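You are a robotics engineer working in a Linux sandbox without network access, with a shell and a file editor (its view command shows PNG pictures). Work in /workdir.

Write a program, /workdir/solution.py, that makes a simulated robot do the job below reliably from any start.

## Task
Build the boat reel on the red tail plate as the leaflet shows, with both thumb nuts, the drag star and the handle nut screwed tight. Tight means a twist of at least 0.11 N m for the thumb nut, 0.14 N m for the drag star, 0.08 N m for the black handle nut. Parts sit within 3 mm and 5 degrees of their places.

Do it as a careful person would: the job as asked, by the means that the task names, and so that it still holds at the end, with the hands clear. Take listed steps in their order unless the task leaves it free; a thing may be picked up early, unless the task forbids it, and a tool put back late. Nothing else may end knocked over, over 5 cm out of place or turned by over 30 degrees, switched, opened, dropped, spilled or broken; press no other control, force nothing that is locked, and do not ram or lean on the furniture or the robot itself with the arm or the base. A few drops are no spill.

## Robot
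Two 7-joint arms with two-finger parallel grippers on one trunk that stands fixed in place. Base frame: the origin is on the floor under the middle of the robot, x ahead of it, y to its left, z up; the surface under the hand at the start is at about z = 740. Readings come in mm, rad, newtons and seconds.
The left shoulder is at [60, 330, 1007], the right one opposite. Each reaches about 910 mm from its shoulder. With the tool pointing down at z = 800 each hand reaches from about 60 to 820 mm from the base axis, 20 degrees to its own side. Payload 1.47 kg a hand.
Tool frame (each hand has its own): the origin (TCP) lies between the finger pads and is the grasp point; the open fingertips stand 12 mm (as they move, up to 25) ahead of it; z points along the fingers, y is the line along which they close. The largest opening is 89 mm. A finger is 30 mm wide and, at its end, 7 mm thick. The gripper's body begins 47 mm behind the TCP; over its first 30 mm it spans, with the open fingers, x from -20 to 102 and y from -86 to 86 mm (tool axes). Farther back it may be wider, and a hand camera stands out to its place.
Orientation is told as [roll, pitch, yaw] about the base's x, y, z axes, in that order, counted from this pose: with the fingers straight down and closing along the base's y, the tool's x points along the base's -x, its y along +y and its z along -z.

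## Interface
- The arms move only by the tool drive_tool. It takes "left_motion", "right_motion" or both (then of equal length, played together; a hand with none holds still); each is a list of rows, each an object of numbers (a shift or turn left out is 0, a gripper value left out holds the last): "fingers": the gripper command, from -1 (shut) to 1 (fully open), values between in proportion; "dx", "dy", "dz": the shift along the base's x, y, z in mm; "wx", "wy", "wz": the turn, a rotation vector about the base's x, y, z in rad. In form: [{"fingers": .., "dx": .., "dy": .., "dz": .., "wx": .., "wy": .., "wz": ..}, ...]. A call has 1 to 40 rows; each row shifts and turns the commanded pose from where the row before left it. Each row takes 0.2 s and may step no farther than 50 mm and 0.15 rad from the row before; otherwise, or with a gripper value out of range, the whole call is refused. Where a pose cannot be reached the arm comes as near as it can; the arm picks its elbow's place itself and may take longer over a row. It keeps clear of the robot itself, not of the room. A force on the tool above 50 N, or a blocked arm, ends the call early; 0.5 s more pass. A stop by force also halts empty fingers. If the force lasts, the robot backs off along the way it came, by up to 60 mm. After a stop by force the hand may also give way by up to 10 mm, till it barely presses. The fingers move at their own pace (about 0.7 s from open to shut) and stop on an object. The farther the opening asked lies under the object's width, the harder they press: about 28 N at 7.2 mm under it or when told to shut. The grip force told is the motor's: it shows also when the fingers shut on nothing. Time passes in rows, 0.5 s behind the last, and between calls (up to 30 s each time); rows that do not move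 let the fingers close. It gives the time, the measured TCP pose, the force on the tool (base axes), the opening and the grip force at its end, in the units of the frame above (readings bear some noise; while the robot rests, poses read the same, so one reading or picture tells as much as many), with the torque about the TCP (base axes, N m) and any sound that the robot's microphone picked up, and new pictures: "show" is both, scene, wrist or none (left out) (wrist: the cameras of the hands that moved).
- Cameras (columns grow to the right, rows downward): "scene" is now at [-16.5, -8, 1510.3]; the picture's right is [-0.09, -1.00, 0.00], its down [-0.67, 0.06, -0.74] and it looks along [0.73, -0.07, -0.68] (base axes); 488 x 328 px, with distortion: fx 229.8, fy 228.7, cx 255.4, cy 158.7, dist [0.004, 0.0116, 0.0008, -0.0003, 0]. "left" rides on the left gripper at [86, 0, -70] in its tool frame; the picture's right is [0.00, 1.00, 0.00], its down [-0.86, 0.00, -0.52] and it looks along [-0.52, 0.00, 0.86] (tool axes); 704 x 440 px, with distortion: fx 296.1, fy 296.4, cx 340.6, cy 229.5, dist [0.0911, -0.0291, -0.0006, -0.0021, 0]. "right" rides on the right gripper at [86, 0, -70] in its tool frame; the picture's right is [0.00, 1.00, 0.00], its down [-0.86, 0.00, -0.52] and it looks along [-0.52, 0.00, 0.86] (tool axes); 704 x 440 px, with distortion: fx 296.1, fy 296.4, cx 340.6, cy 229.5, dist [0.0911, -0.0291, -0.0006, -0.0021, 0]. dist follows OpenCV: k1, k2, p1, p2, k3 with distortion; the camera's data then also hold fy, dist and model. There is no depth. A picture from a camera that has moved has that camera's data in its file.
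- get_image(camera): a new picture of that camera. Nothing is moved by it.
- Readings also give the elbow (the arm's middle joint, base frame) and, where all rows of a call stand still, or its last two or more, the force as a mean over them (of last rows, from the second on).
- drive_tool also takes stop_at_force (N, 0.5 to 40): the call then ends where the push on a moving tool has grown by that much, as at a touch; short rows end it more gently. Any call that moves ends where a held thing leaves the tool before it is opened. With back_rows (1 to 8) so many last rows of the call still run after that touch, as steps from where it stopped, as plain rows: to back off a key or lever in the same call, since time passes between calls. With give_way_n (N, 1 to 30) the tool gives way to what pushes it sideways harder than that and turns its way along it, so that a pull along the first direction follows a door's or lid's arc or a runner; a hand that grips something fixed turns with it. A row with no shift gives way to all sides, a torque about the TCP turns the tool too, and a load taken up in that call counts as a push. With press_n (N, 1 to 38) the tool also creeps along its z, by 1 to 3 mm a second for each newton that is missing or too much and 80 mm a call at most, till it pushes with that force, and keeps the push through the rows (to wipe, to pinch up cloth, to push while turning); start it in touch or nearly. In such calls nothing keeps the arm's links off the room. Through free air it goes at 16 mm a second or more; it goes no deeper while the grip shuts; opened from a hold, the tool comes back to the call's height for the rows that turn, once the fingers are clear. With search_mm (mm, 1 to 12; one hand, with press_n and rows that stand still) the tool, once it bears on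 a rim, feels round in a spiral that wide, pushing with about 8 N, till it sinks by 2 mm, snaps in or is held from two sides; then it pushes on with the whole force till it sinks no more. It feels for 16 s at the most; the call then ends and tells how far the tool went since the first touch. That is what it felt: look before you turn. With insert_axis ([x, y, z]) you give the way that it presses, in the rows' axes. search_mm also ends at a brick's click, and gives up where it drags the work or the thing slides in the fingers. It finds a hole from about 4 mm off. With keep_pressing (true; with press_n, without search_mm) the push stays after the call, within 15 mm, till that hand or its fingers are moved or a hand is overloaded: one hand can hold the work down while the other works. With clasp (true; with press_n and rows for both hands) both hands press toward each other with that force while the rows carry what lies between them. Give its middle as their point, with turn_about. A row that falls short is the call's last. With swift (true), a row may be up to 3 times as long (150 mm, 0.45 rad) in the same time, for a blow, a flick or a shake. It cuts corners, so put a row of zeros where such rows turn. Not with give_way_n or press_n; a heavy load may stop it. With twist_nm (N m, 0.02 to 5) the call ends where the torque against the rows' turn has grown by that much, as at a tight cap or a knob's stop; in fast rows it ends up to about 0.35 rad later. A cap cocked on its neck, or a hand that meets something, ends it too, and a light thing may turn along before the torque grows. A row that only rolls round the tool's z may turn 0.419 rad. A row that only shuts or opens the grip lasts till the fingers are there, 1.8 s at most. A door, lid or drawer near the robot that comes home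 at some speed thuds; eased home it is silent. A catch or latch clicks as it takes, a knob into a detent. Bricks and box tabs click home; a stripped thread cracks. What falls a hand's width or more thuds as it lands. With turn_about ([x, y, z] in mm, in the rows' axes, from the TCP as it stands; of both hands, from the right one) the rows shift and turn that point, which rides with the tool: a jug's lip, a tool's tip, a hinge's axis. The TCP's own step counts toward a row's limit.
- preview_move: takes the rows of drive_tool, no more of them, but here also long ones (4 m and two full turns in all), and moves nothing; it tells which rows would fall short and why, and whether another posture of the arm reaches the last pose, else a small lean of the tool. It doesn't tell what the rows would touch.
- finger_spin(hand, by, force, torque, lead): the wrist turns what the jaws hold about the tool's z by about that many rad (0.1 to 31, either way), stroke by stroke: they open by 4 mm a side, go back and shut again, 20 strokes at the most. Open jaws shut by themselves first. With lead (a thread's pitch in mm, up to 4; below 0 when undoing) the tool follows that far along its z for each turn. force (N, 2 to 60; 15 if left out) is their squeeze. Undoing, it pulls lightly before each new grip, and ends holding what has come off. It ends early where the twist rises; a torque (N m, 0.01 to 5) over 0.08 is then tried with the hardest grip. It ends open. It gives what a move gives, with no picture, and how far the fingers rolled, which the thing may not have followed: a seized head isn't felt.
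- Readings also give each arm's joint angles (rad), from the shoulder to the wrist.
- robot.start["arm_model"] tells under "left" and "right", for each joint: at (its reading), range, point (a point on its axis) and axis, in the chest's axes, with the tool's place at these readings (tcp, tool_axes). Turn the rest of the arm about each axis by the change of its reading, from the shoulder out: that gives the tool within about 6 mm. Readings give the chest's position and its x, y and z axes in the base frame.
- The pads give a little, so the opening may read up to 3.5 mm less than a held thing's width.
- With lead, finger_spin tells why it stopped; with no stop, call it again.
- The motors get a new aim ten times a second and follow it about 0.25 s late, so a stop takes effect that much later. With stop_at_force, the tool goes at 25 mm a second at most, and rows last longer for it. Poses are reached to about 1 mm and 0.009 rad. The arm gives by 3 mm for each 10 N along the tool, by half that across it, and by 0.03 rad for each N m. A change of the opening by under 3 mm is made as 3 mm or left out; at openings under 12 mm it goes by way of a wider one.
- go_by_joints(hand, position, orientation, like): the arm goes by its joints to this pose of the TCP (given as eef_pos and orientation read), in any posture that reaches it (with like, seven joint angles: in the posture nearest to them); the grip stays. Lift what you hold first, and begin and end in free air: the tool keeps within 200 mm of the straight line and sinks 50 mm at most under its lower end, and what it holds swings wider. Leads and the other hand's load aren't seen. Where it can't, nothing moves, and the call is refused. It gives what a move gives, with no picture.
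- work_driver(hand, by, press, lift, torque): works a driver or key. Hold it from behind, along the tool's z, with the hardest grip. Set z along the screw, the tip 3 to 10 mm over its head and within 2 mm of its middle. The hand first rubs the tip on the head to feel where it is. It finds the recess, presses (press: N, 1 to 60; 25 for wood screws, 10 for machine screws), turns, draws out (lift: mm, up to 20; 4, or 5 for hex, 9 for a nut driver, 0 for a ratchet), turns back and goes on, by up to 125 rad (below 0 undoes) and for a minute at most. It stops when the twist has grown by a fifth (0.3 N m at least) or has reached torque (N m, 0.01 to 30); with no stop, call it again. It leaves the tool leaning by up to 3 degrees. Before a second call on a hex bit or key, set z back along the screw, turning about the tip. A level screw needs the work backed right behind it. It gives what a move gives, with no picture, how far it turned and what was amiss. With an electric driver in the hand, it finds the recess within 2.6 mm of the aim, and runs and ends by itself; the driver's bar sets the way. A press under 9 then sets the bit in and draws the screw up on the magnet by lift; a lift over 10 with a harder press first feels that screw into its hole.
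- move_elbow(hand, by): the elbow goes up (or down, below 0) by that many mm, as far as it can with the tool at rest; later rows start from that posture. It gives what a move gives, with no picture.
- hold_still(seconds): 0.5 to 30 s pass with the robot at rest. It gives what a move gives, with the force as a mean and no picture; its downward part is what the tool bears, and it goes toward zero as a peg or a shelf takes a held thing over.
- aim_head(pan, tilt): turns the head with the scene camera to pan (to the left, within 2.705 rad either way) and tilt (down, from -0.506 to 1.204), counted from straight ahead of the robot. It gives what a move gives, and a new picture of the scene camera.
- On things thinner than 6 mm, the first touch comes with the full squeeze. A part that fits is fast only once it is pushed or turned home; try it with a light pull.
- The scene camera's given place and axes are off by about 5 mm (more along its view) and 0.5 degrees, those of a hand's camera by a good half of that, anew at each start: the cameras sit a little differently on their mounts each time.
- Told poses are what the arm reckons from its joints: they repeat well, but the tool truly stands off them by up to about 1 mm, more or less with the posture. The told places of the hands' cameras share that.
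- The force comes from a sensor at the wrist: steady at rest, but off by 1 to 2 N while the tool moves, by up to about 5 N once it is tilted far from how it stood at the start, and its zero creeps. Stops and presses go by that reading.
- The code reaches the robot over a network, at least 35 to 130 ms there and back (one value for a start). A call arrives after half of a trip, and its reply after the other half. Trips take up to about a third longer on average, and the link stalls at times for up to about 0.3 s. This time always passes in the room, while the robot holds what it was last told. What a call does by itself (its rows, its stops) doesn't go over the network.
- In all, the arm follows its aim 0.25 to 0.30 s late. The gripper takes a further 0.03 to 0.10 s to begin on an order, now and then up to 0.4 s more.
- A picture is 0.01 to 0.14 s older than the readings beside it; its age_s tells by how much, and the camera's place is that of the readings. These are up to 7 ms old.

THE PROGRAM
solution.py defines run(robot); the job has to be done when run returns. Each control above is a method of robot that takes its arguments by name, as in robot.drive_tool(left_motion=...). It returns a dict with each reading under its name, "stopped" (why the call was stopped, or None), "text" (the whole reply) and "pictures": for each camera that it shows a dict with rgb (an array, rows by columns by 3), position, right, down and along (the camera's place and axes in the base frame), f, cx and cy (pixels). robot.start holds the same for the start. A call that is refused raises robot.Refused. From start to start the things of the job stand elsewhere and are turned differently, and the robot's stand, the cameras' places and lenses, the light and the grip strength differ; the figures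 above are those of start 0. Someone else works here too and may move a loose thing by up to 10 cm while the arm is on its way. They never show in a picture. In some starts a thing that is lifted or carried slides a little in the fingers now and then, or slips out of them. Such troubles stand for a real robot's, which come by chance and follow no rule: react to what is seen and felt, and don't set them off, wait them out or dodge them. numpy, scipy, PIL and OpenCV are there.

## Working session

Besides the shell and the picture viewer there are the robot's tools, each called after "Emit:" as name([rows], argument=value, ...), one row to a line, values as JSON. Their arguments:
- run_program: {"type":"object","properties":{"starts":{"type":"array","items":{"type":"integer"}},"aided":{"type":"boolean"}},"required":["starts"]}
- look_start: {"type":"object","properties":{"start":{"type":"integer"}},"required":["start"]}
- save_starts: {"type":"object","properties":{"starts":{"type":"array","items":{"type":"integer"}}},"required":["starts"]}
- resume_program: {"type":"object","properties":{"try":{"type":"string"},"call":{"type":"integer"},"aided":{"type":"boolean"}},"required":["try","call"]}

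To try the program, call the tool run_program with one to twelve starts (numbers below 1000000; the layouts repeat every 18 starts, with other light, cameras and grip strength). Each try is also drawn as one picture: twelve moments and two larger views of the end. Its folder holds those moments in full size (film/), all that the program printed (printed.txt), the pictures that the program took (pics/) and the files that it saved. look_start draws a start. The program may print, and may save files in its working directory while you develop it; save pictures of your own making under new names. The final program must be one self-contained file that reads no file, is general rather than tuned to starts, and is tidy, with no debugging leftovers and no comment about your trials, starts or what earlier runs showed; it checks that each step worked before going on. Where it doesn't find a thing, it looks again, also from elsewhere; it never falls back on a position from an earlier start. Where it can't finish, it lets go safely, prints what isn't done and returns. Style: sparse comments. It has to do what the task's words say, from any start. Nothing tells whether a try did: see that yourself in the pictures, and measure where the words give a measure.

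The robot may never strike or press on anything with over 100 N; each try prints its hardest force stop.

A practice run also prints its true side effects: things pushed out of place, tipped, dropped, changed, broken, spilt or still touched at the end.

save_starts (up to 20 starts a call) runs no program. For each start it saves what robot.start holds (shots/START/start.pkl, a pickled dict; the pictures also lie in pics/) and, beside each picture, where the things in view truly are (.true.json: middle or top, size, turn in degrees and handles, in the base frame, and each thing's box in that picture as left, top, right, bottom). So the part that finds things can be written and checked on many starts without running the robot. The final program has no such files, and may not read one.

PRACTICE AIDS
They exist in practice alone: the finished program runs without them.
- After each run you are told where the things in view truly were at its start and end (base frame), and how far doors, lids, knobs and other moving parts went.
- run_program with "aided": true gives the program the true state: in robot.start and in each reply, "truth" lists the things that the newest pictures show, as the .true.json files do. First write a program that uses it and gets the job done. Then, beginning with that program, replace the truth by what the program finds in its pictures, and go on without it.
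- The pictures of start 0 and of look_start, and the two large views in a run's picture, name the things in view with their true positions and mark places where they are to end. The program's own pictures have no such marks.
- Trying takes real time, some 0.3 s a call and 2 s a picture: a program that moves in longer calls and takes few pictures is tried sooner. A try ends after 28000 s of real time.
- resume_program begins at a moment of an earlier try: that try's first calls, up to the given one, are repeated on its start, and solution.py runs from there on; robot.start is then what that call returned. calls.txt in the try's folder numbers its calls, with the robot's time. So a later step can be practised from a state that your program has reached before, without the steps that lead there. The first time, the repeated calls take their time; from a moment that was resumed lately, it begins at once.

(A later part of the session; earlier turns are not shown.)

```bash
cd /workdir; cat src/c_vision.py src/d_finding.py
```

```text
# ---------------------------------------------------------------- seeing

def tip_of(opening):
    """How far the fingertips stand ahead of the TCP."""
    return np.interp(opening, [0, 13, 21.4, 34.3, 43.9, 56.1, 66.7, 77.9, 88.8],
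                     [24.3, 25, 25, 24.5, 23.6, 21.8, 19.4, 16.2, 12.3])


FINGER = Shape(block(-15, 15, 0, 7, -40, 0, BLACK), block(-11, 11, 7, 13.5, -42, -6, BLACK),
               block(-19, 19, 2, 24, -56, -36, BLACK), block(-19, 19, 10, 50, -80, -46, BLACK))


def fingers_at(tool, opening):
    return [(FINGER, tool @ turn(z=a) @ shift(0, opening / 2, tip_of(opening))) for a in (0, pi)]


class Camera:
    """A hand camera: straightens its pictures and keeps the correction to its told place."""

    def __init__(self, picture):
        self.size = picture["rgb"].shape[1::-1]
        self.told_focal = np.array([picture["f"], picture["fy"]])
        self.middle = np.array([picture["cx"], picture["cy"]])
        K = np.array([[picture["f"], 0, picture["cx"]], [0, picture["fy"], picture["cy"]], [0, 0, 1]])
        self.maps = cv2.initUndistortRectifyMap(K, np.array(picture["dist"]), None, K, self.size, cv2.CV_32FC1)
        self.valid = cv2.erode(cv2.remap(np.ones(self.size[::-1], np.uint8), *self.maps, cv2.INTER_NEAREST),
                               np.ones((7, 7)), borderValue=0) > 0
        self.fix, self.white = np.zeros(7), np.zeros(3)

    def balance(self, views):
        """Sets the white point by the bare wood of the table's near side."""
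        spots = np.mgrid[350:500:10, -500:500:10, TABLE:TABLE + 1].reshape(3, -1).T
        wood = [sample(v.rgb, v.project(spots[v.shows(spots)])[:, None])[:, 0] for v in views]
        tones = np.log(np.concatenate(wood) + 6.0)
        light = tones.mean(1, keepdims=True)
        self.white = np.median(tones - light, axis=0) + np.median(light) - [0.24, 0, -0.245]


class View:
    def __init__(self, camera, picture, tool, opening):
        self.camera, self.tool, self.fingers = camera, tool, fingers_at(tool, opening)
        straight = cv2.remap(picture["rgb"], *camera.maps, cv2.INTER_CUBIC, borderMode=cv2.BORDER_REPLICATE)
        self.rgb = cv2.GaussianBlur(straight, None, 0.6)
        self.told = pose(picture["position"], np.array([picture["right"], picture["down"], picture["along"]]).T)
        self.place()

    def place(self):
        self.pose = self.told @ from_twist(self.camera.fix[:6])
        self.eye = self.pose[:3, 3]
        self.focal = self.camera.told_focal * (1 + self.camera.fix[6])

    def project(self, points):
        c = (points - self.eye) @ self.pose[:3, :3]
        return c[..., :2] / np.maximum(c[..., 2:], 1) * self.focal + self.camera.middle

    def rays(self, pixels):
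        return np.c_[(pixels - self.camera.middle) / self.focal, np.ones(len(pixels))] @ self.pose[:3, :3].T

    def shows(self, points, blockers=()):
        u, v = np.clip(self.project(points), 0, np.array(self.camera.size) - 1).astype(int).T
        seen = self.camera.valid[v, u]
        for shape, T in [*self.fingers, *blockers]:
            rays = points[seen] - self.eye
            seen[seen] = shape.cast(T, self.eye, rays)[0] > 1 - 0.7 / norm(rays, axis=1)
        return seen

    @cached_property
    def colours(self):
        """How well each pixel matches each colour, from -100 to 100."""
        r, g, b = cv2.split(np.log(self.rgb + np.float32(6)) - self.camera.white.astype(np.float32))
        red, blue, light = r - g, b - g, (r + g + b) / 3
        warmth, hue = (red - blue) / 2, (red + blue) / 2
        tint = np.hypot(warmth, 1.5 * hue)
        dip = cv2.morphologyEx(light, cv2.MORPH_BLACKHAT, np.ones((9, 9)))
        match = {STEEL: ramp(tint, 0.15, 0.08) * ramp(light, -0.7, -0.3),
                 BRASS: ramp(blue, -0.45, -0.62),
                 BLACK: ramp(tint + 0.05 * np.maximum(light, -0.7), 0.15, 0.1) * ramp(light, 0.25, -0.05),
                 RED: ramp(hue, 0.04, 0.1),
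                 CREAM: ramp(warmth, 0.19, 0.13) * ramp(abs(hue), 0.09, 0.05) * ramp(light, -0.5, -0.1),
                 SLATE: ramp(warmth, 0.03, -0.03) * ramp(light, 0.6, 0.3),
                 PINE: ramp(hue, -0.015, -0.05) * ramp(blue, -0.62, -0.45),
                 HOLE: 0.5 + 0.5 * np.maximum(ramp(light, -1.2, -1.8), ramp(dip, 0.3, 0.8))}
        return np.dstack([(200 * match[c] - 100).astype(np.int8) for c in COLOURS])

    def cover(self, things, margin=2):
        """The pixels taken up by these things."""
        mask = np.zeros(self.rgb.shape[:2], np.uint8)
        for shape, T in things:
            for prism in shape.prisms:
                outline = np.clip(self.project(apply(T, prism.corners)), -20000, 20000)
                cv2.fillConvexPoly(mask, cv2.convexHull(np.rint(outline).astype(np.int32)), 1)
        return cv2.dilate(mask, np.ones((2 * margin + 1,) * 2)) > 0

    def render(self, things):
        """The colour that these things would show at each pixel; -1 beside them."""
        width, height = self.camera.size
        rays = self.rays(np.mgrid[:height:2, :width:2].reshape(2, -1)[::-1].T + 0.5)
        depth, colour = np.array([shape.cast(T, self.eye, rays) for shape, T in things]).transpose(1, 0, 2)
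        return colour[depth.argmin(0), np.arange(len(rays))].reshape(height // 2, -1).repeat(2, 0).repeat(2, 1)


def sample(image, pixels):
    return cv2.remap(image, pixels.astype(np.float32), None, cv2.INTER_LINEAR, borderMode=cv2.BORDER_REPLICATE)


class Trace:
    """The visible edges of a shape in one view, with the picture's contrast along a short line across each."""

    def __init__(self, view, shape, T, blockers, reach):
        eye = apply(inv(T), view.eye)
        point, along, n1, n2 = shape.edges.transpose(1, 0, 2)
        sight = unit(eye - point)
        f1, f2 = (n1 * sight).sum(1), (n2 * sight).sum(1)
        outline = (f1 > 0) != (f2 > 0)
        chosen = np.flatnonzero(outline | (f1 > 0.1) & (f2 > 0.1) & ((n1 * n2).sum(1) < 0.5))
        chosen = chosen[:500]
        points = apply(T, point[chosen])
        pixels = view.project(points)
        step = view.project(points + 0.1 * along[chosen] @ T[:3, :3].T) - pixels
        normals = unit(step[:, ::-1] * [1, -1])
        self.count = len(chosen)
        seen = view.shows(points, [(shape, T), *blockers])
        if seen.any():
            depth = (points[seen] - view.eye) @ view.pose[:3, 2]
            beside = [view.eye + view.rays(pixels[seen] + s * normals[seen]) * depth[:, None] for s in (-3, 3)]
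            seen[seen] = view.shows(beside[0], blockers) & view.shows(beside[1], blockers)
        self.view, self.index = view, chosen[seen]
        self.points, self.pixels, self.normals = points[seen], pixels[seen], normals[seen]
        self.span = np.minimum(norm(step[seen], axis=1) * 20 / 3, 1)
        self.offsets = np.arange(-reach, reach + 0.1, 0.5)
        self.contrast = np.zeros((0, len(self.offsets)))
        if seen.any():
            lines = self.pixels[:, None] + np.arange(-reach - 0.5, reach + 0.6, 0.5)[:, None] * self.normals[:, None]
            side = self.normals[:, None, ::-1] * [1, -1]
            tones = np.log(sum(sample(view.rgb, lines + s * side) / 3 for s in (-1, 0, 1)) + 25)
            change = tones[:, 2:] - tones[:, :-2]
            grey = change.mean(2, keepdims=True)
            self.contrast = np.sqrt(grey[..., 0] ** 2 + 4 * ((change - grey) ** 2).sum(2))

    def slopes(self, frame):
        """How far each edge moves in the picture per twist of the shape in this frame."""
        view = self.view
        c = (self.points - view.eye) @ view.pose[:3, :3]
        g = self.normals * view.focal / c[:, 2:]
        g = np.c_[g, -(g * c[:, :2]).sum(1) / c[:, 2]] @ view.pose[:3, :3].T @ frame[:3, :3]
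        return np.c_[g, np.cross(apply(inv(frame), self.points), g)]

    def pull(self, moved, blur):
        """Where the nearby contrast draws each edge, and how much that is to be trusted."""
        power = self.contrast ** 2
        peak = np.zeros_like(power)
        peak[:, 1:-1] = power[:, 1:-1] * (power[:, 1:-1] >= np.maximum(power[:, 2:], power[:, :-2]))
        bend = np.zeros_like(power)
        bend[:, 1:-1] = (power[:, 2:] - power[:, :-2]) / (2 * power[:, 1:-1] - power[:, 2:] - power[:, :-2] + 1e-9) / 4
        at = self.offsets + np.clip(bend, -0.25, 0.25)
        weight = peak / (peak + 0.012) * np.exp(-0.5 * ((at - moved[:, None]) / blur) ** 2)
        total = weight.sum(1)
        return (weight * at).sum(1) / (total + 1e-9), total / (total + 0.3) * self.span


def refine(shape, T, views, spread, blockers=(), reaches=(6, 3, 3), frame=None, riders=()):
    """Moves a shape and its riders onto their edges; spread is the uncertainty along and about the frame's axes."""
    if frame is None:
        frame = shift(*apply(T, shape.centre))
    local, prior = inv(frame) @ T, np.diag(1 / np.square(spread))
    for reach in reaches:
        group = [(s, frame @ local @ inv(T) @ P) for s, P in [(shape, T), *riders]]
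        traces = [Trace(view, *thing, [*blockers, *group[:i], *group[i + 1:]], reach + 2)
                  for view in views for i, thing in enumerate(group)]
        traces = [trace for trace in traces if len(trace.index)]
        if not traces:
            break
        slopes = [t.slopes(frame) for t in traces]
        J = np.concatenate(slopes)
        so_far, step = twist_of(local @ inv(T) @ frame), np.zeros(6)
        for blur in np.linspace(reach / 2, max(reach / 4, 0.9), 5):
            target, weight = np.concatenate([t.pull(s @ step, blur) for t, s in zip(traces, slopes)], axis=1)
            weight *= 0.5
            step = np.linalg.solve(J.T @ (J * weight[:, None]) + prior, J.T @ (weight * target) - prior @ so_far)
        local = from_twist(step) @ local
    return frame @ local


def calibrate(views, things):
    """Finds each camera's true seat from views of the same things, given as (shape, pose, spread)."""
    cameras = list(dict.fromkeys(v.camera for v in views))
    spread = np.r_[np.tile([3, 3, 3, 0.008, 0.008, 0.008, 0.01], len(cameras)), np.ravel([t[2] for t in things])]
    state = np.r_[np.ravel([c.fix for c in cameras]), np.zeros(6 * len(things))]
    first, prior = 7 * len(cameras), np.diag(spread ** -2.0)
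    for reach in (14, 10, 7, 5, 3, 3, 0):
        poses = [T @ from_twist(x) for (_, T, _), x in zip(things, state[first:].reshape(-1, 6))]
        for camera, fix in zip(cameras, state[:first].reshape(-1, 7)):
            camera.fix = fix.copy()
        for view in views:
            view.place()
        if not reach:
            return poses
        placed = [(t[0], T) for t, T in zip(things, poses)]
        traces, slopes = [], []
        for view, (i, (shape, T)) in itertools.product(views, enumerate(placed)):
            trace = Trace(view, shape, T, placed[:i] + placed[i + 1:], reach + 2)
            J, k = np.zeros((len(trace.index), len(state))), 7 * cameras.index(view.camera)
            J[:, k:k + 6] = -trace.slopes(view.pose)
            J[:, k + 6] = ((trace.pixels - view.camera.middle) * trace.normals).sum(1)
            J[:, first + 6 * i:first + 6 * i + 6] = trace.slopes(T)
            traces.append(trace)
            slopes.append(J)
        J, step = np.concatenate(slopes), np.zeros(len(state))
        for blur in np.linspace(reach / 2, max(reach / 4, 1.2), 6):
            target, weight = np.concatenate([t.pull(s @ step, blur) for t, s in zip(traces, slopes)], axis=1)
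            weight *= 0.1
            step = np.linalg.solve(J.T @ (J * weight[:, None]) + prior, J.T @ (weight * target) - prior @ state)
        state += step

# ---------------------------------------------------------------- finding

class Sight:
    """Views of a place, less the pixels that lie off the working area or that known things account for."""
    top = 21.0      # how far over the table a thing may rest

    def __init__(self, views, area, things=()):
        self.views, self.area, self.things, self.free = list(views), area, [], []
        for view in views:
            rays = view.rays(np.mgrid[:view.camera.size[1]:4, :view.camera.size[0]:4].reshape(2, -1)[::-1].T + 1.5)
            ground = view.eye + rays * ((TABLE - view.eye[2]) / np.minimum(rays[:, 2:], -1e-3))
            inside = ((ground[:, :2] > area[0]) & (ground[:, :2] < area[1])).all(1)
            inside = cv2.resize(inside.reshape(-1, view.camera.size[0] // 4).astype(np.uint8), view.camera.size) > 0
            self.free.append(view.camera.valid & inside & ~view.cover(view.fingers, 4))
        self.explain(*things)

    def explain(self, *things):
        self.things += things
        self.free = [free & ~view.cover(things) for view, free in zip(self.views, self.free)]

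    def of(self, point, radius, count=4):
        """The few views that show this place best, as (view, free pixels)."""
        ring = point + radius * DIRECTIONS
        ranked = []
        for view, free in zip(self.views, self.free):
            u, v = np.clip(view.project(ring), 0, np.array(view.camera.size) - 1).astype(int).T
            if free[v, u].mean() > 0.25:
                ranked.append((free[v, u].mean() / norm(view.eye - point), view, free))
        return [r[1:] for r in sorted(ranked, key=lambda r: -r[0])[:count]]

    def blobs(self, colour):
        """Unexplained patches of a colour, as (area in mm2, view, pixels), the largest first."""
        found = []
        for view, free in zip(self.views, self.free):
            mask = ((view.colours[..., colour] > 40) & free).astype(np.uint8)
            mask = cv2.morphologyEx(mask, cv2.MORPH_OPEN, np.ones((2, 2)))
            _, labels, stats, middles = cv2.connectedComponentsWithStats(mask)
            for k in np.flatnonzero(stats[1:, 4] > 30) + 1:
                depth = (TABLE + 20 - view.eye[2]) / view.rays(middles[k:k + 1])[0, 2]
                pixels = np.argwhere(labels == k)[::1 + stats[k, 4] // 400, ::-1]
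                found.append((stats[k, 4] * (depth / view.focal[0]) ** 2, view, pixels))
        return sorted(found, key=lambda blob: -blob[0])

    def bears(self, places):
        """Whether a thing could rest with its middle at each of these places."""
        return np.ones(len(places), bool)

    def guesses(self, view, pixels, count, rng):
        """Places in space behind some of these pixels."""
        middle = pixels.mean(0)
        picked = middle + (pixels[rng.integers(len(pixels), size=count)] - middle) * rng.uniform(0, 1, (count, 1))
        rays = view.rays(picked + rng.normal(size=(count, 2)) * 2)
        return view.eye + rays * ((TABLE + rng.uniform(4, self.top + 24, (count, 1)) - view.eye[2]) / rays[:, 2:])


class ReelSight(Sight):
    """For a part that has fallen on the reel or its jig: known things take only the pixels where they look like it."""
    top = 115.0

    def __init__(self, views, area, things, part):
        super().__init__(views, area)
        self.things = list(things)
        for view, free in zip(self.views, self.free):
            expected = view.render(things)
            slate = (expected == SLATE) & (cv2.blur(view.colours[..., SLATE].astype(np.float32), (5, 5)) > 0)
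            alike = slate | (expected == part.colour) | (expected == CREAM)
            free &= cv2.dilate(alike.astype(np.uint8), np.ones((5, 5))) == 0
        self.solid = KDTree(np.concatenate([apply(T, shape.cloud) for shape, T in things]))
        self.floors = KDTree(np.concatenate([apply(T, shape.skin[shape.skin[:, 5] > 0.9, :3]) for shape, T in things]))
        self.heights = np.ptp(part.shape.corners, axis=0).min() / 2, part.shape.radius

    def bears(self, places):
        low, high = self.heights
        return ((self.solid.query(places)[0] > min(0.8 * low, 6))
                & (self.floors.query(places - UP * (low + high) / 2)[0] < (high - low) / 2 + 3))

    def guesses(self, view, pixels, count, rng):
        places = super().guesses(view, pixels, 8 * count, rng)
        places = places[self.bears(places)]
        return places[view.shows(places, self.things)][:count]


def attitudes(count, lean, rng):
    """Random attitudes that lean by no more than this angle."""
    angles = rng.uniform(-pi, pi, (count, 3))
    angles[:, 1] = np.arccos(rng.uniform(np.cos(lean), 1, count))
    return Rotation.from_euler("zyz", angles).as_matrix()


def colour_fit(shape, axes, places, shown):
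    """For many poses: the area whose colour fits less that which doesn't, and the whole area that is judged."""
    patches, areas = shape.patches
    points = np.c_[patches[:, :3] - shape.centre, np.ones(len(patches))].astype(np.float32).T
    normals, colour = patches[:, 3:6].T, patches[:, 7].astype(np.int32)
    rising = axes[:, 2].astype(np.float32) @ normals
    score, whole = np.zeros(len(axes)), np.zeros(len(axes))
    for view, free in shown:
        width, height = view.camera.size
        lens = np.array([[view.focal[0], 0, view.camera.middle[0] + 0.5],
                         [0, view.focal[1], view.camera.middle[1] + 0.5], [0, 0, 1]]) @ view.pose[:3, :3].T
        offsets = places - view.eye
        matrices = (lens @ np.concatenate([axes, offsets[..., None]], axis=2)).astype(np.float32)
        u, v, w = matrices.transpose(1, 0, 2) @ points
        w = np.maximum(w, 1)
        pixel = np.clip(v / w, 0, height - 1).astype(np.int32) * width + np.clip(u / w, 0, width - 1).astype(np.int32)
        toward = -unit(offsets).astype(np.float32)
        local = np.einsum("nij,ni->nj", axes, toward).astype(np.float32)
        facing = local @ normals
        weight = np.maximum(facing, 0) * areas[(local @ DIRECTIONS.T).argmax(1)] * free.take(pixel)
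        # Steel shows its own colour only where it mirrors the room rather than the table.
        weight *= np.where(colour == STEEL, ramp(2 * facing * rising - toward[:, 2:], -0.2, 0.2), np.float32(1))
        score += (weight * view.colours.take(pixel * len(COLOURS) + colour)).sum(1) / 100
        whole += weight @ (colour != HOLE)
    return score, whole


def hole_fit(shape, axes, places, views):
    """For many poses: how much darker than their rims those holes look that face a camera."""
    ring = np.array([[np.cos(a), np.sin(a), 0] for a in np.arange(8) * pi / 4])
    score = np.zeros(len(axes))
    for (middle, radius, side), view in itertools.product(shape.mouths, views):
        spots = np.r_[0.4 * radius * ring, (radius + 2) * ring] + middle - shape.centre
        spots = spots @ axes.transpose(0, 2, 1) + places[:, None]
        light = np.log(sample(view.rgb, view.project(spots)).mean(2) + 6)
        depth = np.sort(light[:, 8:], axis=1)[:, 1] - light[:, :8].mean(1)
        facing = side * (axes[:, :, 2] * unit(view.eye - places)).sum(1)
        score += ramp(facing, 0.15, 0.4) * (np.clip(depth, 0, 0.8) - 0.2) * view.shows(spots[:, 0])
    return score


def edge_fit(shape, T, views, blockers=()):
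    """The share of a shape's visible edges that the pictures bear out, and how many were looked at."""
    hits, count = 0.0, 0.0
    for view in views:
        trace = Trace(view, shape, T, blockers, 3)
        hits += trace.pull(np.zeros(len(trace.index)), 0.9)[1].sum()
        count += 0.77 * trace.span.sum()
    return hits / (count + 3), count


def search(shape, sight, shown, places, lean, rng, chains=14):
    """The poses that fit the colours best, grown from guesses at the shape's middle; the best first."""
    corners = (shape.corners - shape.centre)[::1 + len(shape.corners) // 100]
    freedom, brood = (np.ones(3), 40) if lean else (UP, 24)

    def judge(axes, places):
        lowest = (axes[:, 2] @ corners.T).min(1)
        places[:, 2] = np.clip(places[:, 2], TABLE - 1 - lowest, TABLE + sight.top - lowest)
        return np.where(sight.bears(places), colour_fit(shape, axes, places, shown)[0], -np.inf)

    axes, places = attitudes(len(places), lean, rng), places.copy()
    scores = judge(axes, places)
    best = np.argsort(-scores)[:chains]
    for stride in (0.3, 0.25, 0.2, 0.15, 0.11, 0.08, 0.06, 0.04, 0.03):
        jolt = rng.normal(size=(2, brood * len(best), 3)) * rng.uniform(0, stride, (2, brood * len(best), 1))
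        jolt[:, ::brood] = 0
        axes = Rotation.from_rotvec(1.5 * jolt[0] * freedom).as_matrix() @ np.repeat(axes[best], brood, 0)
        places = np.repeat(places[best], brood, 0) + jolt[1] * (shape.radius + 10)
        scores = judge(axes, places)
        best = scores.reshape(-1, brood).argmax(1) + brood * np.arange(len(best))
        best = best[np.argsort(-scores[best])[:max(chains // 2, len(best) - 1)]]
    return [pose(places[i], axes[i]) @ shift(*-shape.centre) for i in best if scores[i] > 0]


def level(shape, T, height=None):
    """The same pose stood upright, with its foot at this height."""
    T = about(apply(T, shape.centre), turn(*unit(np.cross(T[:3, 2], UP)) * tilt_of(T))) @ T
    return T if height is None else shift(z=height - T[2, 3]) @ T


def find_fixture(shape, colour, sight, rng, side=0):
    """The pose of a large thing that stands on the table, from the largest patches of its colour."""
    places = [sight.guesses(view, pixels, 500, rng) for area, view, pixels in sight.blobs(colour) if area > 1500]
    places = [p for p in places if side * (p[:, 1].mean() - np.mean(sight.area, 0)[1]) >= 0][:3]
    if not places:
        return None
    places = np.concatenate(places) + rng.normal(size=(500 * len(places), 3)) * shape.radius / 5
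    shown = sight.of(np.median(places, 0), shape.radius / 2, 8)
    for T in search(shape, sight, shown, places, 0, rng)[:1]:
        T = refine(shape, level(shape, T, TABLE), [view for view, _ in shown], [20, 20, 0.1, 1e-4, 1e-4, 0.2],
                   sight.things, (14, 8, 4, 3))
        return T if abs(yaw_of(T)) < pi / 2 else T @ turn(z=pi)


class Match:
    """A pose of a part, drawn onto the edges in the views, with how well it accounts for them."""

    def __init__(self, part, T, shown, blockers, reaches=(5, 3)):
        shape, views = part.shape, [view for view, _ in shown]
        lean, spin = 1e-4 if tilt_of(T) < 0.01 else 0.1, 0.1 if part.spins else 1e-4
        T = refine(shape, T, views, [2, 2, 2, lean, lean, max(lean, spin)], blockers, reaches)
        if part.flips and T[2, 2] < 0:
            T = T @ part.flip
        self.upright = tilt_of(T) < 0.095
        for height in (TABLE, TABLE + BOARD):
            if self.upright and abs(level(shape, T)[2, 3] - height) < 4:
                T = refine(shape, level(shape, T, height), views, [2, 2, 0.01, 1e-4, 1e-4, spin], blockers, (3, 3))
        self.part, self.pose, self.middle = part, T, apply(T, shape.centre)
        score, whole = colour_fit(shape, T[None, :3, :3], self.middle[None], shown)
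        self.score, self.fill = score[0] / len(views), score[0] / (whole[0] + 5)
        self.holes = hole_fit(shape, T[None, :3, :3], self.middle[None], views)[0]
        self.edges, self.seen = edge_fit(shape, T, views, blockers)
        self.merit = max(self.score, 1) ** 0.5 * self.edges * (1.2 if self.upright else 1)
        if part.blind:
            self.merit *= np.exp(np.clip(self.holes, -1, 1) / 2)
        self.sound = self.fill > 0.3 and self.edges > 0.45


def matches(part, sight, shown, places, blockers, rng, each=1):
    """The best few upright, leaning and other poses of a part at these places."""
    found, shape, views = [], part.shape, [view for view, _ in shown]
    for lean, share in ((0, 0.3), (0.8, 0.4), (pi, 1)):
        kept = []
        for T in search(shape, sight, shown, places[:int(share * len(places))], lean, rng):
            if len(kept) < each and not any(part.alike(T, other) for other in kept):
                kept.append(T)
        for T in kept:
            match = Match(part, T, shown, blockers)
            if part.spins == 1 and norm(shape.centre[:2]) < 1:
                turns = Rotation.from_rotvec(np.arange(0, 2 * pi, 0.025)[:, None] * UP).as_matrix()
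                match = Match(part, by_holes(shape, match.pose[:3, :3] @ turns, match.middle, views, rng), shown, blockers)
            found.append(match)
    if part.blind and found:
        middle = max(found, key=lambda m: m.merit).middle
        found.append(Match(part, by_holes(shape, attitudes(4000, pi, rng), middle, views, rng), shown, blockers, (2,)))
    return sorted((m for m in found if sight.bears(m.middle[None])[0]), key=lambda m: -m.merit)


def by_holes(shape, axes, middle, views, rng):
    """Of these attitudes about a known middle, the one that puts the holes on dark spots."""
    places = middle + rng.normal(size=(len(axes), 3)) * 0.3
    best = hole_fit(shape, axes, places, views).argmax()
    return pose(places[best], axes[best]) @ shift(*-shape.centre)


def identify(parts, sight, rng):
    """Gives these parts their poses, accounting for the largest patches of colour first."""
    blobs = [(*blob, colour) for colour in (RED, BRASS, STEEL, BLACK) for blob in sight.blobs(colour)]
    tried = []
    for _, view, pixels, colour in sorted(blobs, key=lambda blob: -blob[0]):
        free = sight.free[sight.views.index(view)][pixels[:, 1], pixels[:, 0]]
        kinds = {p.name: p for p in parts if p.pose is None and colour in p.shape.colours}
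        if free.mean() < 0.4 or free.sum() < 30 or not kinds:
            continue
        places = sight.guesses(view, pixels[free], 2000, rng)
        if len(places) < 100:
            continue
        middle = np.median(places, 0)
        shown = sight.of(middle, 20)
        if sum(norm(middle - other) < 20 for other in tried) >= 3 or len(shown) < 2:
            continue
        tried.append(middle)
        found = [m for part in kinds.values() for m in matches(part, sight, shown, places, sight.things, rng)]
        best = max((m for m in found if m.sound), key=lambda m: m.merit, default=None)
        if best:
            best.part.pose = best.pose
            sight.explain((best.part.shape, best.pose))
```

```bash
cd /workdir; cat src/e_arms.py src/f_plans.py
```

```text
# ---------------------------------------------------------------- the arms

DOWN = turn(y=pi)
EYE = np.array([86.0, 0.0, -70.0])


def tool_pose(place, lean, yaw):
    return shift(*place) @ turn(*lean) @ turn(z=yaw) @ DOWN


def lean_and_yaw(T):
    axis = np.cross(-UP, T[:3, 2])
    lean = unit(axis) * np.arctan2(norm(axis), -T[2, 2])
    return lean, yaw_of(turn(*-lean) @ T @ DOWN)


def line(A, B, step, swing=0.1, winding=None):
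    """Poses from just after A to B."""
    (lean_a, yaw_a), (lean_b, yaw_b) = lean_and_yaw(A), lean_and_yaw(B)
    yaw = wrap(yaw_b - yaw_a) if winding is None else winding
    count = int(max(norm(B[:3, 3] - A[:3, 3]) / step, (norm(lean_b - lean_a) + abs(yaw)) / swing)) + 1
    return [tool_pose(A[:3, 3] + u * (B - A)[:3, 3], lean_a + u * (lean_b - lean_a), yaw_a + u * yaw)
            for u in np.arange(1, count + 1) / count]


class Hand:
    """The room that a hand takes up between two openings, as boxes in its frame, mirrored in y."""

    def __init__(self, narrow, wide):
        a, b, tip = narrow / 2, wide / 2, tip_of(narrow)
        boxes = np.array([(-15, 15, a, b + 7, tip - 40, tip),
                          (-11, 11, a + 7, b + 13.5, tip - 42, tip - 6),
                          (-19, 19, a + 2, b + 26, tip - 58, tip - 39),
                          (-19, 19, min(a + 2, 10), min(b + 45, 86), -80, tip - 53),
                          (-21, 21, 0, 45, -77, -47),
                          (-35, 35, 0, 52, -150, -77),
                          (-58, 0, 0, 19, -150, -76),
                          (0, 112, 0, 22, -130, -50),
                          (-55, 55, 0, 55, -300, -150)])
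        spans = boxes.reshape(-1, 3, 2).transpose(1, 0, 2).astype(np.float32)
        self.middles, self.halves = spans.mean(2, keepdims=True), np.diff(spans) / 2
        self.corners = np.array([(x, s * y, z) for box in boxes for s in (-1, 1)
                                 for x, y, z in itertools.product(*box.reshape(3, 2))])

    def gap(self, points):
        """The least gap, up to 15 mm, to points given as rows of x, y and z."""
        x, y, z = points.astype(np.float32)
        y = abs(y)
        near = (y < 100) & (z < 40) & (abs(x - 27) < 100)
        outside = np.maximum(abs(np.array([x[near], y[near], z[near]])[:, None] - self.middles) - self.halves, 0)
        return np.sqrt(np.square(outside).sum(0).min(initial=225))


class Arm:
    def __init__(self, name, reply):
        self.name, self.side = name, 1 if name == "left" else -1
        self.shoulder = np.array([60, 330 * self.side, 1007])
        self.home = tool_pose((540, 460 * self.side, 980), np.zeros(3), pi)
        self.camera = Camera(reply["pictures"][name])
        self.read(reply)
        self.aim, self.held, self.grip = self.tool, None, None

    def read(self, reply):
        axes = Rotation.from_euler("xyz", reply[self.name + "_orientation"]).as_matrix()
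        self.tool = pose(reply[self.name + "_eef_pos"], axes) @ DOWN
        self.opening = reply[self.name + "_gripper_width"]
        self.force = np.array(reply[self.name + "_wrist_force"])
        self.torque = np.array(reply[self.name + "_wrist_torque"])
        self.joints = np.array(reply[self.name + "_joint angles"])

    def twist(self, axis):
        """The torque on the tool about the upright line through this point."""
        return self.torque[2] + np.cross(self.tool[:3, 3] - axis, self.force)[2] / 1000

    def trim(self):
        """Corrects the aim by where the free hand stands."""
        error = twist_of(inv(self.aim) @ self.tool)
        self.aim = self.aim @ from_twist(error * (1 if norm(error[:3]) > 2 or norm(error[3:]) > 0.015 else 0.35))

    def wrist(self, T):
        """For poses of the tool: the wrist's middle, the forearm's direction and that from the wrist to the tool."""
        along = T[..., :3, 2]
        flange = T[..., :3, 3] - 247 * along
        forearm = unit(flange - self.shoulder)
        for _ in range(2):
            offset = unit(forearm - along * (forearm * along).sum(-1, keepdims=True))
            middle = flange - 76 * offset
            span = norm(middle - self.shoulder, axis=-1, keepdims=True)
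            straight = (middle - self.shoulder) / span
            cosine = np.clip((span ** 2 + 352 ** 2 - 297 ** 2) / (2 * 352 * span), -1, 1)
            forearm = straight * cosine - unit(UP - straight * straight[..., 2:]) * np.sqrt(1 - cosine ** 2)
        return middle, forearm, offset

    def posture(self, T):
        """For poses of the tool: how far the wrist is from the shoulder, its roll and its bend."""
        middle, forearm, offset = self.wrist(T)
        roll = np.arctan2((forearm * T[..., :3, 1]).sum(-1), (forearm * T[..., :3, 0]).sum(-1))
        outward = (offset * unit((middle - self.shoulder) * [1, 1, 0])).sum(-1)
        bend = np.arccos(np.clip((forearm * T[..., :3, 2]).sum(-1), -1, 1)) * (outward > 0.2)
        return norm(middle - self.shoulder, axis=-1), roll, bend

    def strain(self, T):
        """A cost for poses of the tool, endless where they are out of reach."""
        span, roll, bend = self.posture(T)
        cost = ramp(span, 590, 640) ** 2 + ramp(span, 330, 220) + (roll / 2.2) ** 4 + 2 * ramp(bend, 0.8, 0.45)
        return np.where((span < 641) & (span > 220) & (abs(roll) < 2.3) & (bend > 0.45), cost, np.inf)

    def winding(self, goal):
        """The turn about the vertical that leads to the goal without passing the wrist's stop."""
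        yaw = lean_and_yaw(goal)[1] - lean_and_yaw(self.aim)[1]
        roll = self.posture(goal)[1] - self.side * self.joints[6]
        return roll + wrap(yaw - roll)


class Rig:
    """The robot, with both arms' readings and aims kept up to date."""

    def __init__(self, robot):
        self.robot = robot
        self.arms = [Arm(name, robot.start) for name in ("left", "right")]
        self.stopped, self.views = None, []

    def take(self, reply):
        self.stopped = reply["stopped"]
        for arm in self.arms:
            arm.read(reply)
        self.views = [View(arm.camera, reply["pictures"][arm.name], arm.tool, arm.opening)
                      for arm in self.arms if arm.name in reply["pictures"]]

    def drive(self, paths, opening=None, look=False, **options):
        """Plays the arms' paths together. Returns whether they ran to their end."""
        length = max(map(len, paths.values()))
        for first in range(0, length, 40):
            last = min(first + 40, length)
            for arm, path in paths.items():
                rows = []
                for i in range(first, last):
                    T = path[min(i, len(path) - 1)]
                    step = np.r_[T[:3, 3] - arm.aim[:3, 3], turn_of(T @ inv(arm.aim))]
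                    rows.append(dict(zip(("dx", "dy", "dz", "wx", "wy", "wz"), step.round(6).tolist())))
                    arm.aim = T
                if opening is not None:
                    rows[0]["fingers"] = float(np.clip(opening / 44.4 - 1, -1, 1))
                options[arm.name + "_motion"] = rows
            self.take(self.robot.drive_tool(show="wrist" if look and last == length else "none", **options))
            if self.stopped:
                for arm in paths:
                    arm.aim = arm.tool
                return False
        return True

    def fly(self, paths, opening=None, look=False):
        """Plays paths through free air."""
        if not self.drive({arm: path + path[-1:] for arm, path in paths.items()}, opening, look, swift=True):
            return False
        for arm in paths:
            arm.trim()
        return True

    def slide(self, arm, goal, step, force=None, **options):
        """Goes straight to the goal, or till the tool meets this force."""
        if force:
            options["stop_at_force"] = force
        return self.drive({arm: line(arm.aim, goal, step)}, **options)

    def fingers(self, arm, opening):
        self.drive({arm: [arm.aim]}, opening)

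    def unwind(self, arm):
        """Brings an arm home in its usual posture."""
        try:
            self.take(self.robot.go_by_joints(hand=arm.name, position=arm.home[:3, 3].tolist(), orientation=[0, 0, pi],
                                              like=[-0.23, 0.2, 0, 1.8, 0, 1.2, -0.2]))
            arm.aim = arm.tool
        except self.robot.Refused:
            self.fly({arm: line(arm.aim, arm.home, 50, 0.3, arm.winding(arm.home))})

# ---------------------------------------------------------------- planning

BACK = 55.0     # how far a hand stands back along its fingers before a grasp and after a release
SPARE = 9.0     # how much wider than a part the fingers open


class Room:
    """What a hand must keep clear of: the table, the slabs on it and the points of all other things."""

    def __init__(self, slabs, things):
        self.heights = np.zeros((1600, 1300), np.uint8)
        for shape, T in slabs:
            outline = apply(T, shape.prisms[0].corners)[:, :2] + [0, 800]
            cv2.fillConvexPoly(self.heights, cv2.convexHull(np.rint(outline).astype(np.int32)), int(BOARD))
        cloud = np.concatenate([apply(T, shape.edges[:, 0]) for shape, T in slabs]
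                               + [apply(T, shape.cloud) for shape, T in things])
        self.cloud = cloud[np.argsort(cloud[:, 2])]

    def near(self, point, radius):
        room = copy.copy(self)
        room.cloud = self.cloud[norm(self.cloud[:, :2] - point[:2], axis=1) < radius]
        return room

    def above_ground(self, points):
        u, v = np.clip(points[..., 0], 0, 1299).astype(int), np.clip(points[..., 1] + 800, 0, 1599).astype(int)
        return (points[..., 2] - TABLE - self.heights[v, u]).min(-1)

    def gap(self, arm, T, hand):
        corners = apply(T, hand.corners)
        gap = self.above_ground(corners)
        points = self.cloud[np.searchsorted(self.cloud[:, 2], corners[:, 2].min() - 15):]
        if T[2, 2] > -0.9:
            wrist = arm.wrist(T)[0]
            gap = min(gap, wrist[2] - TABLE - 85, norm(points - wrist, axis=1).min(initial=99) - 70)
        return min(gap, hand.gap(T[:3, :3].T @ (points - T[:3, 3]).T)) if gap > 0 else gap

    def gap_to(self, shape, T):
        """The gap to the box round a carried shape."""
        corners = apply(T, shape.corners)
        points = apply(inv(T), self.cloud[np.searchsorted(self.cloud[:, 2], corners[:, 2].min() - 15):])
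        outside = np.maximum(abs(points - shape.centre) - np.ptp(shape.corners, axis=0) / 2, 0)
        return min(self.above_ground(corners), norm(outside, axis=1).min(initial=99))


def route(arm, goal, room, opening):
    """A clear path that rises, crosses and sinks to the goal; None if there is none."""
    hand, yaw = Hand(min(opening, arm.opening), max(opening, arm.opening)), arm.winding(goal)
    step, swing = (40, 0.2) if arm.held else (55, 0.3)

    def clear(poses, margin, load):
        span, _, bend = arm.posture(np.array(poses))
        return (span < 646).all() and (bend > 0.25).all() and all(
            room.gap(arm, T, hand) > margin and (not load or room.gap_to(load.shape, T @ arm.grip) > margin)
            for T in poses[::-1])

    def lowest(T):
        load = [apply(T @ arm.grip, arm.held.shape.corners)] if arm.held else []
        return np.concatenate([apply(T, hand.corners), *load])[:, 2].min()

    def exits(T, margin, arriving):
        """The clear poses that lie straight over T or, at a higher cost, aslant from it."""
        inward = unit((arm.shoulder - T[:3, 3]) * [1, 1, 0])
        found = [(rise, shift(z=rise) @ T) for rise in (0, 15, 35, 60, 100, 150)]
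        found = [(cost, P) for cost, P in found if clear([P], margin, arm.held)
                 and (not arriving or clear(line(P, T, 15), 0.3, None))]
        for way, far in itertools.product((UP + inward, UP + 2 * inward, -T[:3, 2]), (20, 45, 90)):
            P = shift(*far * way) @ T
            if clear([P], margin, arm.held) and clear(line(T, P, 4), 2, arm.held):
                found.append((400 + far, P))
        return found

    for margin, low in ((12, norm((goal - arm.aim)[:2, 3]) > 20), (5, False)):
        ways = itertools.product(exits(arm.aim, margin, False), exits(goal, margin, True), (0, 70, 150))
        for (first, A), (last, B), detour in sorted(ways, key=lambda way: way[0][0] + way[1][0] + way[2]):
            if low and min(lowest(A), lowest(B)) < TABLE + 62:
                continue
            middle = shift(x=-detour) @ line(A, B, 2, 0.02, yaw)[len(line(A, B, 2, 0.02, yaw)) // 2]
            half = yaw / 2 + wrap(lean_and_yaw(middle)[1] - lean_and_yaw(A)[1] - yaw / 2)
            legs = [(A, middle, half), (middle, B, yaw - half)] if detour else [(A, B, yaw)]
            if clear([T for P, Q, a in legs for T in line(P, Q, 15, 0.1, a)], margin, arm.held):
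                path = [T for P, Q, a in legs for T in line(P, Q, step, swing, a)]
                return ((line(arm.aim, A, step) + [A] if first else []) + path
                        + ([B] + line(B, goal, step) if last else []))
    return None


def viewpoint(arms, point, distance, room, things, eyes, rng):
    """An arm and a pose from which its camera sees the point well, and not from where these eyes did."""
    count = 3000
    axes = attitudes(count, 0.75, rng) @ DOWN[:3, :3]
    pitch, aside = rng.uniform(0.1, 0.7, count), rng.normal(size=count) * 0.2
    sight = unit(np.c_[-np.sin(pitch), aside, np.cos(pitch)])
    away = rng.uniform(distance, distance + 110, count)
    tools = np.tile(np.eye(4), (count, 1, 1))
    tools[:, :3, :3] = axes
    tools[:, :3, 3] = point - np.einsum("nij,nj->ni", axes, EYE + sight * away[:, None])
    sight = np.einsum("nij,nj->ni", axes, sight)
    cost = (away - distance) / 50 + 2 * abs(aside) + 2 * abs(np.arccos(-sight[:, 2]) - 0.6) + 3 * (1 + axes[:, 2, 2])
    cost += sum(4 * ramp(norm(sight - unit(point - eye), axis=1), 0.9, 0) for eye in eyes)
    options = [(c, arm, i) for arm, extra in arms for i, c in enumerate(
        cost + extra + arm.strain(tools) + 0.15 * abs(arm.posture(tools)[1] - arm.side * arm.joints[6])) if c < np.inf]
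    best, hand = (np.inf, None, None), Hand(89, 89)
    for cost, arm, i in sorted(options, key=lambda option: option[0])[:600]:
        if cost < best[0] and room.gap(arm, tools[i], hand) > 14:
            eye = apply(tools[i], EYE)
            rays = point + 8 * DIRECTIONS[::12] - eye
            for shape, T in things:
                cost += 4 * (shape.cast(T, eye, rays)[0] < (0.95 if PINE in shape.colours else 9)).mean()
            best = min(best, (cost, arm, tools[i]), key=lambda option: option[0])
    return best[1:]


def holds(part, pitches, slack=12):
    """The tool's poses about a part's grip line, with that line within slack of the pads' middle, and their costs."""
    low, high = part.grip[2:]
    heights = np.arange(low - 12, high + 12, 1 if high - low < 15 else 2.5)
    pitch, aside, height = (a.ravel() for a in np.meshgrid(pitches, np.arange(-21, 22, 3), heights))
    z = np.linspace(low, high, 30) - height[:, None]
    sine, cosine = np.sin(pitch)[:, None], np.cos(pitch)[:, None]
    across, deep = -aside[:, None] * cosine - z * sine, -aside[:, None] * sine + z * cosine
    covered = (abs(across) <= slack) & (deep > 0.3) & (deep < 36)
    length, wanted = covered.mean(1) * (high - low), min(high - low, 14)
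    middle = (across * covered).sum(1) / np.maximum(covered.sum(1), 1)
    shallow = ramp((deep * covered).max(1), 5, 1)
    cost = 5 * ramp(length, wanted, 0) ** 2 - 0.02 * length + (middle / 10) ** 2 + shallow
    good = length > 0.38 * wanted
    tools = np.tile(np.eye(4), (good.sum(), 1, 1))
    tools[:, :3, :3] = Rotation.from_rotvec(pitch[good, None] * [0, 1, 0]).as_matrix()
    tools[:, 0, 3], tools[:, 2, 3] = aside[good], height[good]
    return tools @ DOWN @ shift(z=-tip_of(part.width)), cost[good], pitch[good]


def tightness(gap):
    return 3 * ramp(gap, 3.5, 0) ** 2 if gap > 0.6 else np.inf


def way_cost(arm, T, room, hand, back=True):
    """The cost of the hand's gaps in this pose and on the way back along its fingers."""
    cost = tightness(room.gap(arm, T, hand))
    for distance in (BACK / 2, BACK) * back:
        if cost < np.inf:
            cost = max(cost, tightness(room.gap(arm, T @ shift(z=-distance), hand)))
    return cost


class Plan:
    """The grasp is the tool's pose in the part's frame; the goal is the part's pose at its release."""

    def __init__(self, cost, arm, start, grasp, goal, parks):
        self.cost, self.arm, self.start, self.grasp, self.goal, self.parks = cost, arm, start, grasp, goal, parks


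def yaws(count):
    return np.array([turn(z=2 * pi * k / count) for k in range(count)])


def to_seat(part, seat, room, arm, start, grasp, limit):
    """The cheapest way to seat a part that is held so: cost and goal."""
    hand, rise = Hand(part.width, part.width + SPARE), shift(z=part.rise)
    goals = seat[None] if part.spins == 1 else seat @ yaws(24)
    strokes = [turn(z=-a) for a in ((0, 0.8, 1.6) if part.thread else (0,))]
    tools = goals @ grasp
    strain = np.max([arm.strain(P) for P in (rise @ tools, tools @ shift(z=-BACK * (not part.thread)),
                                             *[goals @ S @ grasp for S in strokes])], axis=0)
    drops = [d for d in (0, 3, 7, 12, 20, 28, 35) if d == 0 or not part.thread and d < rise[2, 3] - 20]
    best = limit, None
    for i, drop in sorted(itertools.product(range(len(goals)), drops), key=lambda o: strain[o[0]] + o[1] / 4):
        cost, goal = strain[i] + drop / 4, shift(z=drop) @ goals[i]
        if cost >= best[0] - 0.1:
            break
        for S in strokes:
            if cost < best[0]:
                cost += way_cost(arm, goal @ S @ grasp, room, hand, not part.thread) / len(strokes)
        if cost < best[0]:
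            best = cost, goal
    return best


def to_table(part, spot, room, arm, start, grasp, limit=np.inf):
    """The cheapest way to set a part down that is held so, upright if it can be: cost and goal."""
    hand, shape = Hand(part.width, part.width + SPARE), part.shape
    pivot = apply(grasp, (0, 1, 0)) - grasp[:3, 3]
    rests = [(a / 20, a) for a in (0, 10, 20, 30) if a <= part.settles]
    if tilt_of(start) > 2.2:
        rests += [(5, 90), (6, 102), (7.5, 112)]
    elif tilt_of(start) > 1:
        rests += [(12, 90), (14, 78)]
    best = limit, None
    for (extra, angle), sign in itertools.product(rests, (1, -1)):
        T = turn(*sign * np.radians(angle) * pivot)
        if (T @ grasp)[2, 2] > -0.45 or angle == 0 and sign < 0:
            continue
        T = shift(*-apply(T, shape.centre)[:2], -apply(T, shape.corners)[:, 2].min()) @ T
        drop = max(0, 1.5 - apply(T @ grasp, hand.corners)[:, 2].min())
        goals = shift(*spot[:2], TABLE + drop) @ yaws(16) @ T
        costs = extra + (drop / 3) ** 2 + arm.strain(goals @ grasp) + arm.strain(shift(z=60) @ goals @ grasp)
        for i in np.argsort(costs)[:5] if drop < 7 else ():
            if costs[i] < best[0] and way_cost(arm, goals[i] @ grasp, room, hand) < np.inf:
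                best = costs[i], goals[i]
    return best


def plan_move(part, arms, room, destination, pitches, shunned, limit):
    """The cheapest grasp that suits both where the part lies and one of the destination's goals."""
    hand, options, known = Hand(part.width, part.width + SPARE + 3), [], {}
    local, hold_costs, pitch = holds(part, pitches)
    starts = [part.pose, part.pose @ part.flip] if part.flips and tilt_of(part.pose) > 1 else [part.pose]
    closings = np.arange(24) * pi / 12 if part.closing is None else part.closing
    if not part.spins:
        starts = [T @ turn(z=np.arctan2(T[2, 1], T[2, 0])) for T in starts]
    for (arm, extra), start, closing in itertools.product(arms, starts, closings):
        frame = part.grip_frame(closing)
        chosen = np.flatnonzero((start @ frame)[2, :3] @ local[:, :3, 2].T < -0.45)
        tools = start @ frame @ local[chosen]
        lean = np.arccos(-tools[:, 2, 2].clip(-1, 1))
        ground = room.above_ground(hand.corners[::2] @ tools[:, :3, :3].transpose(0, 2, 1) + tools[:, None, :3, 3])
        cost = hold_costs[chosen] + extra + 1.5 * lean + np.maximum(arm.strain(tools), arm.strain(tools @ shift(z=-BACK)))
        cost += np.where(np.isfinite(arm.strain(shift(z=35) @ tools)) & (ground > 0.6), 0, np.inf)
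        cost += sum(2 * ramp(norm(tools[:, :3, 1] - T[:3, 1], axis=1), 0.6, 0) for T in shunned)
        options += [(c + 0.5 * min(abs(pitch[i]), 1), arm, start, frame, i, closing)
                    for c, i in zip(cost, chosen) if c < limit]
    around, best = room.near(part.pose[:3, 3], 300), None
    options.sort(key=lambda option: option[0])
    for cost, arm, start, frame, i, closing in options[:1500] + options[1500::1 + len(options) // 5000]:
        key = arm, i, id(start), closing * bool(part.spins)
        if cost >= limit:
            break
        if cost + known.get(key, (0,))[0] >= limit:
            continue
        grasp, left = frame @ local[i], limit - cost
        own = apply(inv(grasp), part.shape.cloud)
        cost += tightness(hand.gap(own[(abs(own[:, 1]) > part.width / 2 + 1.2) | (own[:, 2] < -30)].T))
        if cost < limit:
            cost += way_cost(arm, start @ grasp, around, hand)
        if cost < limit:
            if key not in known:
                more, goal = destination(arm, start, grasp, left)
                known[key] = (np.inf, None) if goal is None else (more, goal @ grasp)
            if cost + known[key][0] < limit:
                limit = cost + known[key][0] - 0.15
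                best = Plan(limit, arm, start, grasp, known[key][1] @ inv(grasp), False)
    return best


def plan_strokes(part, seat, arms, room):
    """How to turn a nut on its rod: the arm, the grasp, and the nut's yaws that a stroke runs from and to."""
    hand, turns = Hand(part.width, part.width + SPARE), yaws(48)
    local, costs, pitch = holds(part, np.radians(np.arange(-24, 25, 4)), 4)
    lowest = (hand.corners @ local[:, 2, :3].T + local[:, 2, 3]).min(0)
    costs, best = costs + 4 * abs(pitch) + np.where(lowest > part.thread.clear - 0.1, 0, np.inf), (np.inf,)
    for i, (arm, extra) in itertools.product(np.argsort(costs), arms):
        if costs[i] + extra + 2.2 >= best[0]:
            continue
        tools = seat @ turns @ local[i]
        fine = np.isfinite(arm.strain(tools) + arm.strain(shift(z=9) @ tools))
        gaps = np.zeros(48)
        for k in np.flatnonzero(fine) if fine.sum() > 7 else ():
            gaps[k] = room.gap(arm, tools[k], hand)
        for first in np.flatnonzero((gaps > 1.8) & (np.roll(gaps, 1) <= 1.8)):
            run = np.roll(gaps, -first)
            count = min(np.argmin(run > 1.8), 31)
            cost = costs[i] + extra + 45 / count + tightness(np.median(run[:count]))
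            if count > 7 and cost < best[0]:
                best = cost, arm, local[i], (first + count - 1) * pi / 24, first * pi / 24
    return best[1:]
```

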